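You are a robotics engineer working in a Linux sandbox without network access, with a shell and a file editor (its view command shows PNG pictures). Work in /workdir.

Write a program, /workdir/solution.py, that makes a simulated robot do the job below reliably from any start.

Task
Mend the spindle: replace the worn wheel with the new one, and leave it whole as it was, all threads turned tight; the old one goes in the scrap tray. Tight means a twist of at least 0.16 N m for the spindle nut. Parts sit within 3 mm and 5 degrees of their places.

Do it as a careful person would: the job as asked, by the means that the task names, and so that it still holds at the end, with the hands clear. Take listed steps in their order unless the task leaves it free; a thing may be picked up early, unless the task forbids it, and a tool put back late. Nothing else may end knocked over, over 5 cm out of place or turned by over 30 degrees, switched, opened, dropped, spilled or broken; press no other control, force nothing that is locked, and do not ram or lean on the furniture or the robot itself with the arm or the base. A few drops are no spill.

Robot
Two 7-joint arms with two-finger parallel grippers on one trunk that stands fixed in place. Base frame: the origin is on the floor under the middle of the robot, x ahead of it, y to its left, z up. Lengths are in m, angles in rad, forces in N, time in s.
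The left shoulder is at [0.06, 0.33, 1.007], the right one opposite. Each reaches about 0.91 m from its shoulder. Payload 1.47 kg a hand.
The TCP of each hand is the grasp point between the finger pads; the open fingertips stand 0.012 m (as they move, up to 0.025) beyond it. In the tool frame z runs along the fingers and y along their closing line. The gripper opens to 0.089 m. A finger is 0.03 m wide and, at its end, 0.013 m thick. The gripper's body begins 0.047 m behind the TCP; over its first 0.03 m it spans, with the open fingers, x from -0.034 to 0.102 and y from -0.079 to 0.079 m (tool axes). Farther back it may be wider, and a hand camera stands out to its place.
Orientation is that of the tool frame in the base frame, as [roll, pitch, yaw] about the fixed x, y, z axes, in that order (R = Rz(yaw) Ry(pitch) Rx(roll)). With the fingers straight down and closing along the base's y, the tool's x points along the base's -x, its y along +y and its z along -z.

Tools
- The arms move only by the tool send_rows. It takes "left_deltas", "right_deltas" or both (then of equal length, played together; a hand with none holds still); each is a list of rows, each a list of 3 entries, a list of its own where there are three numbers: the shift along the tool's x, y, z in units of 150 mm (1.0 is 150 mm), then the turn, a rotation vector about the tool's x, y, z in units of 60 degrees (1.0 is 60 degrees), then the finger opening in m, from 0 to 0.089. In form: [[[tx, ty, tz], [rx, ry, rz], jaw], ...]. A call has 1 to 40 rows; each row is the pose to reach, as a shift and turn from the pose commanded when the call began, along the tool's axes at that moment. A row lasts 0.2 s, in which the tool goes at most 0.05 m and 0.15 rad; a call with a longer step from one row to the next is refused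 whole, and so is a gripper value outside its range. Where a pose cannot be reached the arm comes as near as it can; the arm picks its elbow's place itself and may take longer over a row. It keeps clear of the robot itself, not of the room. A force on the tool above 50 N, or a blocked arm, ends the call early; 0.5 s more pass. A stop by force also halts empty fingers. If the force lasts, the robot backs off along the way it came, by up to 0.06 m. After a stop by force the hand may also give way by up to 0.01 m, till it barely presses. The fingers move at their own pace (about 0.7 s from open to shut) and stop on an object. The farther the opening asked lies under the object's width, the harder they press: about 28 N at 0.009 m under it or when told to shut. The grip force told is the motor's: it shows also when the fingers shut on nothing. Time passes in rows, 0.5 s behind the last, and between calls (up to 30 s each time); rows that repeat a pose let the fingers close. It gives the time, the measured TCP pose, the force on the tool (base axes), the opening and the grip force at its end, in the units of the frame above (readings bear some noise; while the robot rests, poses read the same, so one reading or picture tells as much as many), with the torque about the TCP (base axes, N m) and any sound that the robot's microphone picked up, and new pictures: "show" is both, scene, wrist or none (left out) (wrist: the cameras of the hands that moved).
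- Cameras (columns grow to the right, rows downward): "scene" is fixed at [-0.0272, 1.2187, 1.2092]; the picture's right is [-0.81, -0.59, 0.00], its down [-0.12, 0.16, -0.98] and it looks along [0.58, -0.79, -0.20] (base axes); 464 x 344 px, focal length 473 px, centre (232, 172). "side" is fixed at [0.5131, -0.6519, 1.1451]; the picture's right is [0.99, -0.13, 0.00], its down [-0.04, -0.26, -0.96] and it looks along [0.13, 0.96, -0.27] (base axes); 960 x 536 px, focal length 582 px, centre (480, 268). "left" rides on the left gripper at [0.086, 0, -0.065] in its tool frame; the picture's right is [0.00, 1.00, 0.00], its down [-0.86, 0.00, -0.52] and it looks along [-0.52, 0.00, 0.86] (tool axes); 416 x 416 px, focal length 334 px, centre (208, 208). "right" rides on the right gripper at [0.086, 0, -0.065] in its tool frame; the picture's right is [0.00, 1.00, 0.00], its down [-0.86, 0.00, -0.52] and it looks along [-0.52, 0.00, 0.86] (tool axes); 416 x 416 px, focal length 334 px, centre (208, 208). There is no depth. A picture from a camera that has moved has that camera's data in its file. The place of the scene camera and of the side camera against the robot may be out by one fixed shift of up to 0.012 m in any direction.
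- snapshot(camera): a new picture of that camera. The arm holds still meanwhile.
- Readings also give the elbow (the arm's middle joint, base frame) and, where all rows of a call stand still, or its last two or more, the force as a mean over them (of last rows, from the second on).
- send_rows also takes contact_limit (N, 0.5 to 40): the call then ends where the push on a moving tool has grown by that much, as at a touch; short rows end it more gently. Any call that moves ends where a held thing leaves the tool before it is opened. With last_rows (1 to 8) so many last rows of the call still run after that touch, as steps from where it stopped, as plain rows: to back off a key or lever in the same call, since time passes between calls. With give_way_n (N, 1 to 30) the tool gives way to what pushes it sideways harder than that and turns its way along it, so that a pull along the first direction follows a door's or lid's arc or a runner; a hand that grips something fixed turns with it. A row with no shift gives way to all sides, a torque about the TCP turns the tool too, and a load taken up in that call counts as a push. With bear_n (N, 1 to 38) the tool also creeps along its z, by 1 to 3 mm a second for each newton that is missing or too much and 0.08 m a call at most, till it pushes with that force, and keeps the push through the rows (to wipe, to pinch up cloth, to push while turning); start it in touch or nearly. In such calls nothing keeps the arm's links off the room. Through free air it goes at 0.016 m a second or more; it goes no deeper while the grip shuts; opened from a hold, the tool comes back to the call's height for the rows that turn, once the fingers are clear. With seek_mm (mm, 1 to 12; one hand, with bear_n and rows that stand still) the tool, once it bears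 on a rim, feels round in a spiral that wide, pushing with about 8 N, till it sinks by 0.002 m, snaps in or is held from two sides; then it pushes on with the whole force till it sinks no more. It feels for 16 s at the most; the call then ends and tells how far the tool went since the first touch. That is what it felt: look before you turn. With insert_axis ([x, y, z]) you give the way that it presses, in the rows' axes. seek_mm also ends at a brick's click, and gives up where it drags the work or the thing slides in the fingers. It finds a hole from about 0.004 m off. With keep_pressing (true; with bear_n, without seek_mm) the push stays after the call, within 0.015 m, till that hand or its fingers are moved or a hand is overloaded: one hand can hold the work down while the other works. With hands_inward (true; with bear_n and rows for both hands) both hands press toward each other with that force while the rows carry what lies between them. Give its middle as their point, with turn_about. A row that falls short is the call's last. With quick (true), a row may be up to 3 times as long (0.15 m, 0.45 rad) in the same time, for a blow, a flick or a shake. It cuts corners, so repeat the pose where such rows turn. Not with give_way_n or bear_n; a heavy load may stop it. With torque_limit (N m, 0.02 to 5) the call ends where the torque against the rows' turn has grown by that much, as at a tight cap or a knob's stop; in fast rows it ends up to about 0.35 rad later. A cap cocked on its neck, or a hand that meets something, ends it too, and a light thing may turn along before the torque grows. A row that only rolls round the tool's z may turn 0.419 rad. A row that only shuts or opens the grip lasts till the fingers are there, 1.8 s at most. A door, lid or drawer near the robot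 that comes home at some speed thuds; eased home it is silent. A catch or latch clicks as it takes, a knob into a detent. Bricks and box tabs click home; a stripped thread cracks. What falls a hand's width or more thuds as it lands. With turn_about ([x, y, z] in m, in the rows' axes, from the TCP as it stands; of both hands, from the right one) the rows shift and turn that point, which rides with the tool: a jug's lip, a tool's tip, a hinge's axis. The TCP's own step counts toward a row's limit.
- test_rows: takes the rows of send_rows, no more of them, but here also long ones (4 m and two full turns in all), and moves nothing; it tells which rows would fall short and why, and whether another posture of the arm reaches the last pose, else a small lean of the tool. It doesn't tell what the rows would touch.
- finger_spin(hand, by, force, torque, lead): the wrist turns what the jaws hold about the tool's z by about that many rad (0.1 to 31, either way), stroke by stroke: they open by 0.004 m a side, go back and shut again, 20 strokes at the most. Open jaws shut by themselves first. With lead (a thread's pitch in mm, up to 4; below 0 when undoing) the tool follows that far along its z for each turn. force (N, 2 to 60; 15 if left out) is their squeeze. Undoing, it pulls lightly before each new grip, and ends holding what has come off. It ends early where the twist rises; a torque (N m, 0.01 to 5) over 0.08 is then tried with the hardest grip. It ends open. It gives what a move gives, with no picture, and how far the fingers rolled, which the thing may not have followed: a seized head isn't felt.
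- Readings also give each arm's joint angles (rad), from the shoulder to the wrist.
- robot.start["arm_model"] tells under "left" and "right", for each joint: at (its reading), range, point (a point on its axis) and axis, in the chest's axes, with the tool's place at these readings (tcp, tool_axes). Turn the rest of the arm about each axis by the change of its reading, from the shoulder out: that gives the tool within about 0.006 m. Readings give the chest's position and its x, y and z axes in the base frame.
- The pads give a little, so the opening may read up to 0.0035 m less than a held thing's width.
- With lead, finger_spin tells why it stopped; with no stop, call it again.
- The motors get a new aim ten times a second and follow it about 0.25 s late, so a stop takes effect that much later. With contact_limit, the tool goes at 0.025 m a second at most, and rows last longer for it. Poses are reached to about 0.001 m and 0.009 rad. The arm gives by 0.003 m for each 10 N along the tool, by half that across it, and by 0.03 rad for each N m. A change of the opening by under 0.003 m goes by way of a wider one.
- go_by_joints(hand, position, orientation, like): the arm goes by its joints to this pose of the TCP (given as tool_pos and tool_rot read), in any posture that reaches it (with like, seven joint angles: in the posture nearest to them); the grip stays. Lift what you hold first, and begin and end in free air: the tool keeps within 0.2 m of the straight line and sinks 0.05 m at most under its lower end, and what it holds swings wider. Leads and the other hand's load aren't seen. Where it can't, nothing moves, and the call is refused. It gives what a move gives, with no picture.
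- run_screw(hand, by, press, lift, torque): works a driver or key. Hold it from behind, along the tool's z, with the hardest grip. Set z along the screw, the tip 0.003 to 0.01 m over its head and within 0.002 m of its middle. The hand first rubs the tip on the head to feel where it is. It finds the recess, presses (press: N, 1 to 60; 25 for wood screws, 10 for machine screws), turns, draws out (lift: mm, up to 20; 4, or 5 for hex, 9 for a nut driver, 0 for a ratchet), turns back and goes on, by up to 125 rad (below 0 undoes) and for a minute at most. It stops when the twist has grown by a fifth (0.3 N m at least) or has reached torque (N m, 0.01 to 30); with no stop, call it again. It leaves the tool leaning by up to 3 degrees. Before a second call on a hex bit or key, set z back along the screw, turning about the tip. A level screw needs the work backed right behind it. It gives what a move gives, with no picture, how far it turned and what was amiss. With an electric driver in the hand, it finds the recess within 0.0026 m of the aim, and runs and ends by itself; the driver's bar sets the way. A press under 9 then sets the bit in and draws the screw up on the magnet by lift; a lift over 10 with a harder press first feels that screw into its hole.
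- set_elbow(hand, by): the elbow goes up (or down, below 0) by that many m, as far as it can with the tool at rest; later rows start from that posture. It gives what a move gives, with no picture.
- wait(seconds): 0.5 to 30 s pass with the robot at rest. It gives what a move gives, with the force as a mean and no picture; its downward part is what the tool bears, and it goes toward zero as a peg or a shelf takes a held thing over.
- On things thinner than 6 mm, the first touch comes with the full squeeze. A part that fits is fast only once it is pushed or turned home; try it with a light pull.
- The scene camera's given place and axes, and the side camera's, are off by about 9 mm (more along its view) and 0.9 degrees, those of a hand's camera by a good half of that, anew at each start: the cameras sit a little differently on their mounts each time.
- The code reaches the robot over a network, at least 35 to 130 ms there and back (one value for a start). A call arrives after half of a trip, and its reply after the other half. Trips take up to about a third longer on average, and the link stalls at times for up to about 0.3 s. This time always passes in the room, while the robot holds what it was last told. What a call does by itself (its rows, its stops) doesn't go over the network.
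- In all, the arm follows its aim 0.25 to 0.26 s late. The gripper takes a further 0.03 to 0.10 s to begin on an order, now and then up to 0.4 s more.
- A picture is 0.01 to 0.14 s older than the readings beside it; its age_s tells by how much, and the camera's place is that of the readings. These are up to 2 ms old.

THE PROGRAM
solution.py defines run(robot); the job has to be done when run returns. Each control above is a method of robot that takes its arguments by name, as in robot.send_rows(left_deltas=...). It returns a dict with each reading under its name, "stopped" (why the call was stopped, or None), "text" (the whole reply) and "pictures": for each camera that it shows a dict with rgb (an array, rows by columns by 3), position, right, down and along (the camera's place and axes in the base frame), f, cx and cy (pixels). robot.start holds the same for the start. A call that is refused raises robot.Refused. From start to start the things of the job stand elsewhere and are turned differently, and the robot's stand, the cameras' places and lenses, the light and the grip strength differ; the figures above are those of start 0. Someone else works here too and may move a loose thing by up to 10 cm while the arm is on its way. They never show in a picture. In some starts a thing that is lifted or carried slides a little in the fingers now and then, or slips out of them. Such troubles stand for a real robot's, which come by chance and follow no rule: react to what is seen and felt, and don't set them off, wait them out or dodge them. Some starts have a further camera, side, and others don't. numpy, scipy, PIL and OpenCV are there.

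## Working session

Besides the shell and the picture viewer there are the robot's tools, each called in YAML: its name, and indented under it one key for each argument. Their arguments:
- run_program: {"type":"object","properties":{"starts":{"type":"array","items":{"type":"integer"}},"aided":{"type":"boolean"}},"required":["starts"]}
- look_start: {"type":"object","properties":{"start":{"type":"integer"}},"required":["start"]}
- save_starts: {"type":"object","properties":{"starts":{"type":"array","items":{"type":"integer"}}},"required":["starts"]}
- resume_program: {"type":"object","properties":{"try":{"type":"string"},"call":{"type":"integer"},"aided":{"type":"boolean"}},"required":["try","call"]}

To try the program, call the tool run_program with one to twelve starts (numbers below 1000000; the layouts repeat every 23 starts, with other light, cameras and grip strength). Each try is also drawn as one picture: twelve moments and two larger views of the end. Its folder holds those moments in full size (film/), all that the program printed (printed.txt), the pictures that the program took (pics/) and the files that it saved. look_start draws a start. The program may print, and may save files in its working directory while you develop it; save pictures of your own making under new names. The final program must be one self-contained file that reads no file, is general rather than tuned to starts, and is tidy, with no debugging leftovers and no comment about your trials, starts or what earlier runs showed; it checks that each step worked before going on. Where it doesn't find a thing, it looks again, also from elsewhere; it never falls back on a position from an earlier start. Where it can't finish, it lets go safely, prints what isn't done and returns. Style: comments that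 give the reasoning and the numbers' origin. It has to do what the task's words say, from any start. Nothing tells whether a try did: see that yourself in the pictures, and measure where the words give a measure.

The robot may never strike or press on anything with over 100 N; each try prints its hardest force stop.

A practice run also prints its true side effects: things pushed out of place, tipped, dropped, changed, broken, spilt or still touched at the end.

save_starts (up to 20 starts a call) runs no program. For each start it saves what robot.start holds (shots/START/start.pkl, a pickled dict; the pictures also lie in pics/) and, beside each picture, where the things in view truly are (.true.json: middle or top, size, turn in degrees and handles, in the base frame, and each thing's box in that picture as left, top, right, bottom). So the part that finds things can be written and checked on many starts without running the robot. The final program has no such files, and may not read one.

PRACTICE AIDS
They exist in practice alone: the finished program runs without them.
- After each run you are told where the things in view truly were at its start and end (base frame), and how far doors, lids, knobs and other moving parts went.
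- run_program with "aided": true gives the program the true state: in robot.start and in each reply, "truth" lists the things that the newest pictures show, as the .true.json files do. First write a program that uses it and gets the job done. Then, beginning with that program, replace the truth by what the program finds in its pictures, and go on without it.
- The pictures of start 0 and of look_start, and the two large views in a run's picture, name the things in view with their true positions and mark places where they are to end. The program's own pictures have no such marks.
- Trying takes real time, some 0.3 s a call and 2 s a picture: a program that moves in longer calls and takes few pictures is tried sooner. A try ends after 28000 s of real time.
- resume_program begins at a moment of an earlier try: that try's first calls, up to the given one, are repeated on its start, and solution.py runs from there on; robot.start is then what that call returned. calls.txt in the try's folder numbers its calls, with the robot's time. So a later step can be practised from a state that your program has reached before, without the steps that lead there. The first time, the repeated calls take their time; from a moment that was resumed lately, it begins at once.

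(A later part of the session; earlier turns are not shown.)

run_program:
  starts: [69069,887387,303004,543424,733842,292220,775980,868280,759445,43065,544949,369368]

```text
start 69069: the program ran to its end; ended at 736 s after 309 calls; force stops 0; side effects: none; picture: runs/038_start69069/film.png
truly, at the start (base frame, m): backing flange middle [0.705, 0.25, 0.82], turned -90.0 degrees; sanding drum middle [0.705, 0.25, 0.834], turned -90.0 degrees; spacer middle [0.705, 0.25, 0.849], turned -90.0 degrees; new wheel middle [0.629, 0.422, 0.748], turned 120.0 degrees; clamp flange middle [0.705, 0.25, 0.876], turned -90.0 degrees; spindle nut middle [0.705, 0.25, 0.892], turned -90.0 degrees; dust hood middle [0.718, 0.25, 0.909], turned -90.0 degrees; worn wheel middle [0.705, 0.25, 0.863], turned -90.0 degrees; scrap top [0.645, -0.05, 0.744], turned -90.0 degrees; scrap tray middle [0.645, -0.05, 0.755], turned -90.0 degrees
truly, at the end (base frame, m): backing flange middle [0.705, 0.25, 0.82], turned -89.0 degrees; sanding drum middle [0.705, 0.25, 0.834], turned -89.0 degrees; spacer middle [0.705, 0.25, 0.849], turned -89.0 degrees; new wheel middle [0.705, 0.25, 0.863], turned 124.0 degrees; clamp flange middle [0.705, 0.25, 0.876], turned -97.0 degrees; spindle nut middle [0.705, 0.25, 0.892], turned -88.0 degrees; dust hood middle [0.718, 0.25, 0.909], turned -90.0 degrees; worn wheel middle [0.644, -0.051, 0.752], turned -90.0 degrees; scrap top [0.645, -0.05, 0.744], turned -90.0 degrees
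Trying again: the dust hood does not snap into the column.
Trying again: the dust hood has slid in the fingers.
Setting it down for a new grip: the grip on the dust hood does not serve where it is to go.

start 887387: the program ran to its end; ended at 686 s after 267 calls; force stops 0; side effects: none; picture: runs/038_start887387/film.png
truly, at the start (base frame, m): backing flange middle [0.705, 0.2, 0.82], turned -90.0 degrees; sanding drum middle [0.705, 0.2, 0.834], turned -90.0 degrees; spacer middle [0.705, 0.2, 0.849], turned -90.0 degrees; new wheel middle [0.62, 0.335, 0.748], turned -51.0 degrees; clamp flange middle [0.705, 0.2, 0.876], turned -90.0 degrees; spindle nut middle [0.705, 0.2, 0.892], turned -90.0 degrees; dust hood middle [0.718, 0.2, 0.909], turned -90.0 degrees; worn wheel middle [0.705, 0.2, 0.863], turned -90.0 degrees; scrap top [0.645, -0.1, 0.744], turned -90.0 degrees
truly, at the end (base frame, m): backing flange middle [0.705, 0.2, 0.82], turned -90.0 degrees; sanding drum middle [0.705, 0.2, 0.834], turned -90.0 degrees; spacer middle [0.705, 0.2, 0.849], turned -90.0 degrees; new wheel middle [0.705, 0.2, 0.863], turned -46.0 degrees; clamp flange middle [0.705, 0.2, 0.876], turned -38.0 degrees; spindle nut middle [0.705, 0.2, 0.892], turned -90.0 degrees; dust hood middle [0.718, 0.2, 0.909], turned -90.0 degrees; worn wheel middle [0.646, -0.1, 0.752], turned -95.0 degrees; scrap top [0.645, -0.1, 0.744], turned -90.0 degrees

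start 303004: the program ran to its end; ended at 677 s after 268 calls; force stops 0; side effects: none; picture: runs/038_start303004/film.png
truly, at the start (base frame, m): backing flange middle [0.705, 0.2, 0.82], turned -90.0 degrees; sanding drum middle [0.705, 0.2, 0.834], turned -90.0 degrees; spacer middle [0.705, 0.2, 0.849], turned -90.0 degrees; new wheel middle [0.738, 0.378, 0.748], turned -133.0 degrees; clamp flange middle [0.705, 0.2, 0.876], turned -90.0 degrees; spindle nut middle [0.705, 0.2, 0.892], turned -90.0 degrees; dust hood middle [0.718, 0.2, 0.909], turned -90.0 degrees; worn wheel middle [0.705, 0.2, 0.863], turned -90.0 degrees; scrap top [0.645, -0.1, 0.744], turned -90.0 degrees
truly, at the end (base frame, m): backing flange middle [0.705, 0.2, 0.82], turned -90.0 degrees; sanding drum middle [0.705, 0.2, 0.834], turned -90.0 degrees; spacer middle [0.705, 0.2, 0.849], turned -90.0 degrees; new wheel middle [0.705, 0.2, 0.863], turned -136.0 degrees; clamp flange middle [0.705, 0.2, 0.876], turned -89.0 degrees; spindle nut middle [0.705, 0.2, 0.892], turned -82.0 degrees; dust hood middle [0.718, 0.2, 0.909], turned -90.0 degrees; worn wheel middle [0.646, -0.101, 0.752], turned -91.0 degrees; scrap top [0.645, -0.1, 0.744], turned -90.0 degrees

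start 543424: the program ran to its end; ended at 691 s after 267 calls; force stops 0; side effects: none; picture: runs/038_start543424/film.png
truly, at the start (base frame, m): backing flange middle [0.705, 0.25, 0.82], turned -90.0 degrees; sanding drum middle [0.705, 0.25, 0.834], turned -90.0 degrees; new wheel middle [0.629, 0.395, 0.748], turned 121.0 degrees; clamp flange middle [0.705, 0.25, 0.876], turned -90.0 degrees; spindle nut middle [0.705, 0.25, 0.892], turned -90.0 degrees; dust hood middle [0.718, 0.25, 0.909], turned -90.0 degrees; worn wheel middle [0.705, 0.25, 0.863], turned -90.0 degrees; scrap top [0.645, -0.05, 0.744], turned -90.0 degrees
truly, at the end (base frame, m): backing flange middle [0.705, 0.25, 0.82], turned -90.0 degrees; sanding drum middle [0.705, 0.25, 0.834], turned -90.0 degrees; new wheel middle [0.705, 0.25, 0.863], turned 120.0 degrees; clamp flange middle [0.705, 0.25, 0.876], turned -169.0 degrees; spindle nut middle [0.705, 0.25, 0.892], turned -88.0 degrees; dust hood middle [0.718, 0.25, 0.909], turned -89.0 degrees; worn wheel middle [0.645, -0.05, 0.752], turned -88.0 degrees; scrap top [0.645, -0.05, 0.744], turned -90.0 degrees

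start 733842: the program ran to its end; ended at 669 s after 270 calls; force stops 0; side effects: none; picture: runs/038_start733842/film.png
truly, at the start (base frame, m): backing flange middle [0.705, 0.2, 0.82], turned -90.0 degrees; sanding drum middle [0.705, 0.2, 0.834], turned -90.0 degrees; new wheel middle [0.624, 0.365, 0.748], turned 7.0 degrees; clamp flange middle [0.705, 0.2, 0.876], turned -90.0 degrees; spindle nut middle [0.705, 0.2, 0.892], turned -90.0 degrees; dust hood middle [0.718, 0.2, 0.909], turned -90.0 degrees; worn wheel middle [0.705, 0.2, 0.863], turned -90.0 degrees; scrap top [0.645, -0.1, 0.744], turned -90.0 degrees
truly, at the end (base frame, m): backing flange middle [0.705, 0.2, 0.82], turned -90.0 degrees; sanding drum middle [0.705, 0.2, 0.834], turned -90.0 degrees; new wheel middle [0.705, 0.2, 0.863], turned 9.0 degrees; clamp flange middle [0.705, 0.2, 0.876], turned -103.0 degrees; spindle nut middle [0.705, 0.2, 0.892], turned -87.0 degrees; dust hood middle [0.718, 0.2, 0.909], turned -90.0 degrees; worn wheel middle [0.647, -0.1, 0.752], turned -95.0 degrees; scrap top [0.646, -0.101, 0.744], turned -90.0 degrees

start 292220: the program ran to its end; ended at 700 s after 292 calls; force stops 0; side effects: none; picture: runs/038_start292220/film.png
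truly, at the start (base frame, m): backing flange middle [0.711, -0.286, 0.82], turned -135.0 degrees; sanding drum middle [0.711, -0.286, 0.834], turned -135.0 degrees; spacer middle [0.711, -0.286, 0.849], turned -135.0 degrees; new wheel middle [0.863, -0.062, 0.748], turned 102.0 degrees; clamp flange middle [0.711, -0.286, 0.876], turned -135.0 degrees; spindle nut middle [0.711, -0.286, 0.892], turned -135.0 degrees; dust hood middle [0.72, -0.295, 0.909], turned -135.0 degrees; worn wheel middle [0.711, -0.286, 0.863], turned -135.0 degrees; scrap top [0.456, -0.456, 0.744], turned -135.0 degrees
truly, at the end (base frame, m): backing flange middle [0.711, -0.286, 0.82], turned -135.0 degrees; sanding drum middle [0.711, -0.286, 0.834], turned -135.0 degrees; spacer middle [0.711, -0.286, 0.849], turned -135.0 degrees; new wheel middle [0.711, -0.286, 0.863], turned 30.0 degrees; clamp flange middle [0.711, -0.286, 0.876], turned -133.0 degrees; spindle nut middle [0.711, -0.286, 0.892], turned -133.0 degrees; dust hood middle [0.72, -0.295, 0.909], turned -135.0 degrees; worn wheel middle [0.456, -0.455, 0.752], turned -135.0 degrees; scrap top [0.456, -0.456, 0.744], turned -135.0 degrees
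Trying again: the new wheel slipped out of the fingers.

start 775980: the program ran to its end; ended at 735 s after 303 calls; force stops 0; side effects: none; picture: runs/038_start775980/film.png
truly, at the start (base frame, m): backing flange middle [0.705, 0.25, 0.82], turned -90.0 degrees; sanding drum middle [0.705, 0.25, 0.834], turned -90.0 degrees; spacer middle [0.705, 0.25, 0.849], turned -90.0 degrees; new wheel middle [0.586, 0.352, 0.748], turned -52.0 degrees; clamp flange middle [0.705, 0.25, 0.876], turned -90.0 degrees; spindle nut middle [0.705, 0.25, 0.892], turned -90.0 degrees; dust hood middle [0.718, 0.25, 0.909], turned -90.0 degrees; worn wheel middle [0.705, 0.25, 0.863], turned -90.0 degrees; scrap top [0.645, -0.05, 0.744], turned -90.0 degrees
truly, at the end (base frame, m): backing flange middle [0.705, 0.25, 0.82], turned -90.0 degrees; sanding drum middle [0.705, 0.25, 0.834], turned -90.0 degrees; spacer middle [0.705, 0.25, 0.849], turned -90.0 degrees; new wheel middle [0.705, 0.25, 0.863], turned -51.0 degrees; clamp flange middle [0.705, 0.25, 0.876], turned -157.0 degrees; spindle nut middle [0.705, 0.25, 0.892], turned -89.0 degrees; dust hood middle [0.718, 0.25, 0.909], turned -90.0 degrees; worn wheel middle [0.646, -0.05, 0.752], turned -128.0 degrees; scrap top [0.645, -0.05, 0.744], turned -90.0 degrees

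start 868280: the program ran to its end; ended at 683 s after 276 calls; force stops 0; side effects: none; picture: runs/038_start868280/film.png
truly, at the start (base frame, m): backing flange middle [0.705, 0.2, 0.82], turned -90.0 degrees; sanding drum middle [0.705, 0.2, 0.834], turned -90.0 degrees; new wheel middle [0.676, 0.416, 0.748], turned 100.0 degrees; clamp flange middle [0.705, 0.2, 0.876], turned -90.0 degrees; spindle nut middle [0.705, 0.2, 0.892], turned -90.0 degrees; dust hood middle [0.718, 0.2, 0.909], turned -90.0 degrees; worn wheel middle [0.705, 0.2, 0.863], turned -90.0 degrees; scrap top [0.645, -0.1, 0.744], turned -90.0 degrees
truly, at the end (base frame, m): backing flange middle [0.705, 0.2, 0.82], turned -90.0 degrees; sanding drum middle [0.705, 0.2, 0.834], turned -90.0 degrees; new wheel middle [0.705, 0.2, 0.863], turned 98.0 degrees; clamp flange middle [0.705, 0.2, 0.876], turned -93.0 degrees; spindle nut middle [0.705, 0.2, 0.892], turned -84.0 degrees; dust hood middle [0.718, 0.2, 0.909], turned -90.0 degrees; worn wheel middle [0.645, -0.102, 0.752], turned -134.0 degrees; scrap top [0.646, -0.1, 0.744], turned -90.0 degrees
Trying again: the dust hood slipped out of the fingers.

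start 759445: the program ran to its end; ended at 673 s after 265 calls; force stops 0; side effects: none; picture: runs/038_start759445/film.png
truly, at the start (base frame, m): backing flange middle [0.705, 0.2, 0.82], turned -90.0 degrees; sanding drum middle [0.705, 0.2, 0.834], turned -90.0 degrees; spacer middle [0.705, 0.2, 0.849], turned -90.0 degrees; new wheel middle [0.766, 0.427, 0.748], turned -118.0 degrees; clamp flange middle [0.705, 0.2, 0.876], turned -90.0 degrees; spindle nut middle [0.705, 0.2, 0.892], turned -90.0 degrees; dust hood middle [0.718, 0.2, 0.909], turned -90.0 degrees; worn wheel middle [0.705, 0.2, 0.863], turned -90.0 degrees; scrap top [0.645, -0.1, 0.744], turned -90.0 degrees
truly, at the end (base frame, m): backing flange middle [0.705, 0.2, 0.82], turned -90.0 degrees; sanding drum middle [0.705, 0.2, 0.834], turned -90.0 degrees; spacer middle [0.705, 0.2, 0.849], turned -90.0 degrees; new wheel middle [0.705, 0.2, 0.863], turned -119.0 degrees; clamp flange middle [0.705, 0.2, 0.876], turned -135.0 degrees; spindle nut middle [0.705, 0.2, 0.892], turned -85.0 degrees; dust hood middle [0.718, 0.2, 0.909], turned -90.0 degrees; worn wheel middle [0.646, -0.099, 0.752], turned -92.0 degrees; scrap top [0.645, -0.1, 0.744], turned -90.0 degrees

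start 43065: the program ran to its end; ended at 662 s after 266 calls; force stops 0; side effects: none; picture: runs/038_start43065/film.png
truly, at the start (base frame, m): backing flange middle [0.705, 0.2, 0.82], turned -90.0 degrees; sanding drum middle [0.705, 0.2, 0.834], turned -90.0 degrees; spacer middle [0.705, 0.2, 0.849], turned -90.0 degrees; new wheel middle [0.697, 0.379, 0.748], turned 87.0 degrees; clamp flange middle [0.705, 0.2, 0.876], turned -90.0 degrees; spindle nut middle [0.705, 0.2, 0.892], turned -90.0 degrees; dust hood middle [0.718, 0.2, 0.909], turned -90.0 degrees; worn wheel middle [0.705, 0.2, 0.863], turned -90.0 degrees; scrap top [0.645, -0.1, 0.744], turned -90.0 degrees; scrap tray middle [0.645, -0.1, 0.755], turned -90.0 degrees
truly, at the end (base frame, m): backing flange middle [0.705, 0.2, 0.82], turned -90.0 degrees; sanding drum middle [0.705, 0.2, 0.834], turned -90.0 degrees; spacer middle [0.705, 0.2, 0.849], turned -90.0 degrees; new wheel middle [0.705, 0.2, 0.863], turned 87.0 degrees; clamp flange middle [0.705, 0.2, 0.876], turned -80.0 degrees; spindle nut middle [0.705, 0.2, 0.892], turned -84.0 degrees; dust hood middle [0.718, 0.2, 0.909], turned -90.0 degrees; worn wheel middle [0.647, -0.101, 0.752], turned -128.0 degrees; scrap top [0.645, -0.1, 0.744], turned -90.0 degrees

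start 544949: the program ran to its end; ended at 681 s after 270 calls; force stops 0; side effects: none; picture: runs/038_start544949/film.png
truly, at the start (base frame, m): backing flange middle [0.705, 0.2, 0.82], turned -90.0 degrees; sanding drum middle [0.705, 0.2, 0.834], turned -90.0 degrees; spacer middle [0.705, 0.2, 0.849], turned -90.0 degrees; new wheel middle [0.666, 0.455, 0.748], turned -49.0 degrees; clamp flange middle [0.705, 0.2, 0.876], turned -90.0 degrees; spindle nut middle [0.705, 0.2, 0.892], turned -90.0 degrees; dust hood middle [0.718, 0.2, 0.909], turned -90.0 degrees; worn wheel middle [0.705, 0.2, 0.863], turned -90.0 degrees; scrap top [0.645, -0.1, 0.744], turned -90.0 degrees
truly, at the end (base frame, m): backing flange middle [0.705, 0.2, 0.82], turned -90.0 degrees; sanding drum middle [0.705, 0.2, 0.834], turned -90.0 degrees; spacer middle [0.705, 0.2, 0.849], turned -90.0 degrees; new wheel middle [0.705, 0.2, 0.863], turned -45.0 degrees; clamp flange middle [0.705, 0.2, 0.876], turned -90.0 degrees; spindle nut middle [0.705, 0.2, 0.892], turned -87.0 degrees; dust hood middle [0.718, 0.2, 0.909], turned -90.0 degrees; worn wheel middle [0.647, -0.102, 0.752], turned -134.0 degrees; scrap top [0.645, -0.1, 0.744], turned -90.0 degrees

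start 369368: the program ran to its end; ended at 740 s after 308 calls; force stops 0; side effects: none; picture: runs/038_start369368/film.png
truly, at the start (base frame, m): backing flange middle [0.705, 0.2, 0.82], turned -90.0 degrees; sanding drum middle [0.705, 0.2, 0.834], turned -90.0 degrees; spacer middle [0.705, 0.2, 0.849], turned -90.0 degrees; new wheel middle [0.581, 0.342, 0.748], turned 21.0 degrees; clamp flange middle [0.705, 0.2, 0.876], turned -90.0 degrees; spindle nut middle [0.705, 0.2, 0.892], turned -90.0 degrees; dust hood middle [0.718, 0.2, 0.909], turned -90.0 degrees; worn wheel middle [0.705, 0.2, 0.863], turned -90.0 degrees; scrap top [0.645, -0.1, 0.744], turned -90.0 degrees
truly, at the end (base frame, m): backing flange middle [0.705, 0.2, 0.82], turned -90.0 degrees; sanding drum middle [0.705, 0.2, 0.834], turned -90.0 degrees; spacer middle [0.705, 0.2, 0.849], turned -90.0 degrees; new wheel middle [0.705, 0.2, 0.863], turned 15.0 degrees; clamp flange middle [0.705, 0.2, 0.876], turned 16.0 degrees; spindle nut middle [0.705, 0.2, 0.892], turned -93.0 degrees; dust hood middle [0.718, 0.2, 0.909], turned -89.0 degrees; worn wheel middle [0.647, -0.101, 0.752], turned -138.0 degrees; scrap top [0.645, -0.1, 0.744], turned -90.0 degrees
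Trying again: the clamp flange slipped out of the fingers.
Trying again: the clamp flange slipped out of the fingers.
```

View /workdir/runs/038_start69069/film.png

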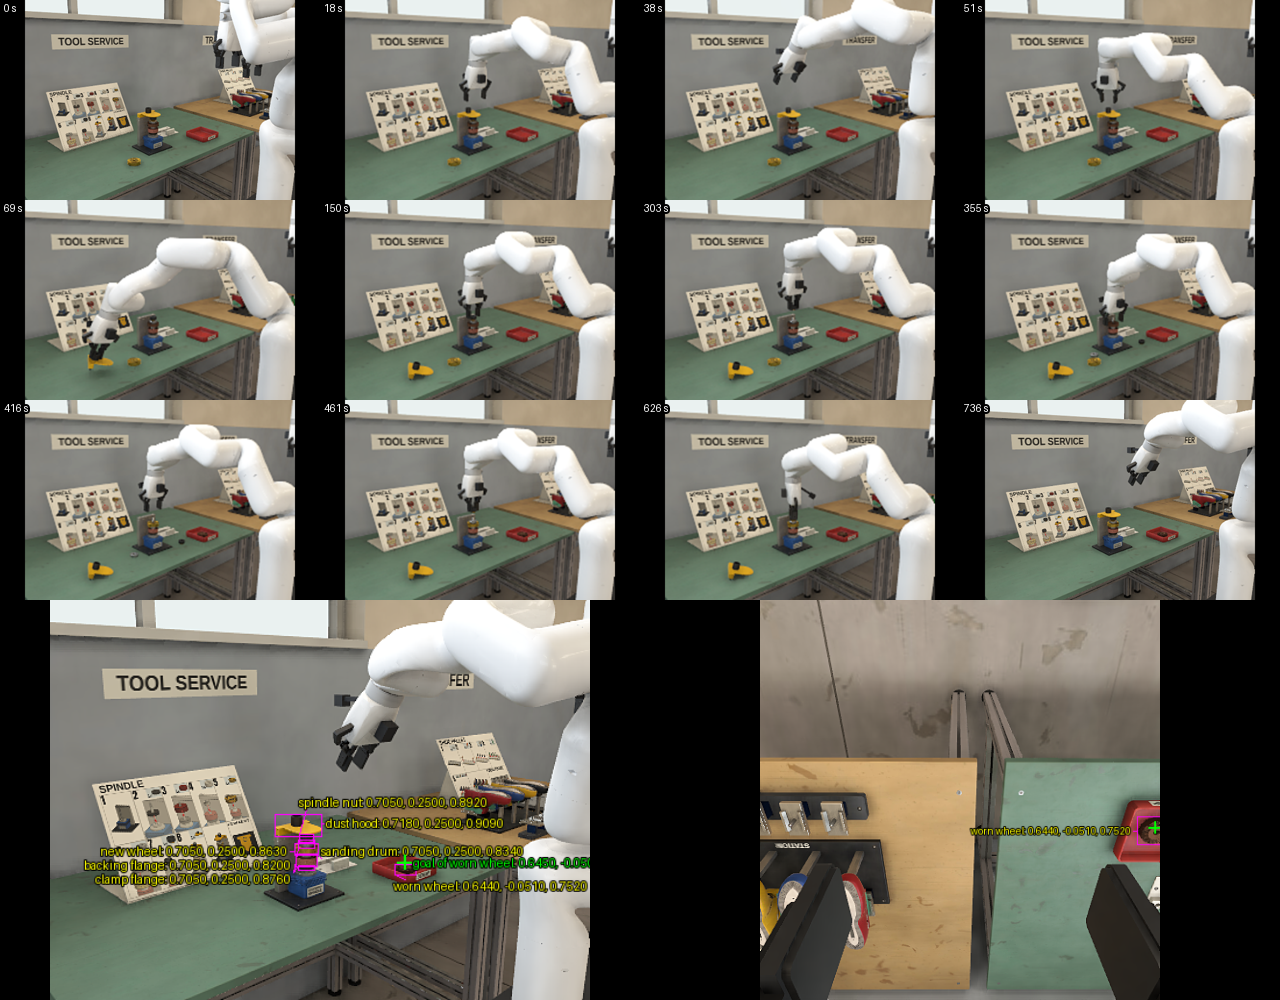

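```bash
cd /workdir && cmp solution.py dev/m.py && cp solution.py dev/solution_final_24of24.py && for d in runs/037_* runs/038_*; do n=$(grep -c "slipped out" $d/printed.txt); s=$(grep -c -E "Stopped|Not done|not clear" $d/printed.txt); echo "$d slips=$n stops=$s lines=$(wc -l < $d/printed.txt)"; done
```

```text
runs/037_start153930 slips=0 stops=0 lines=0
runs/037_start20004 slips=0 stops=0 lines=0
runs/037_start240792 slips=2 stops=0 lines=4
runs/037_start274687 slips=0 stops=0 lines=0
runs/037_start326917 slips=0 stops=0 lines=0
runs/037_start376066 slips=0 stops=0 lines=0
runs/037_start421518 slips=0 stops=0 lines=0
runs/037_start574161 slips=0 stops=0 lines=0
runs/037_start587258 slips=0 stops=0 lines=1
runs/037_start615453 slips=0 stops=0 lines=0
runs/037_start819848 slips=0 stops=0 lines=0
runs/037_start865344 slips=2 stops=0 lines=3
runs/038_start292220 slips=1 stops=0 lines=1
runs/038_start303004 slips=0 stops=0 lines=0
runs/038_start369368 slips=2 stops=0 lines=2
runs/038_start43065 slips=0 stops=0 lines=0
runs/038_start543424 slips=0 stops=0 lines=0
runs/038_start544949 slips=0 stops=0 lines=0
runs/038_start69069 slips=0 stops=0 lines=3
runs/038_start733842 slips=0 stops=0 lines=0
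runs/038_start759445 slips=0 stops=0 lines=0
runs/038_start775980 slips=0 stops=0 lines=0
runs/038_start868280 slips=1 stops=0 lines=1
runs/038_start887387 slips=0 stops=0 lines=0
```

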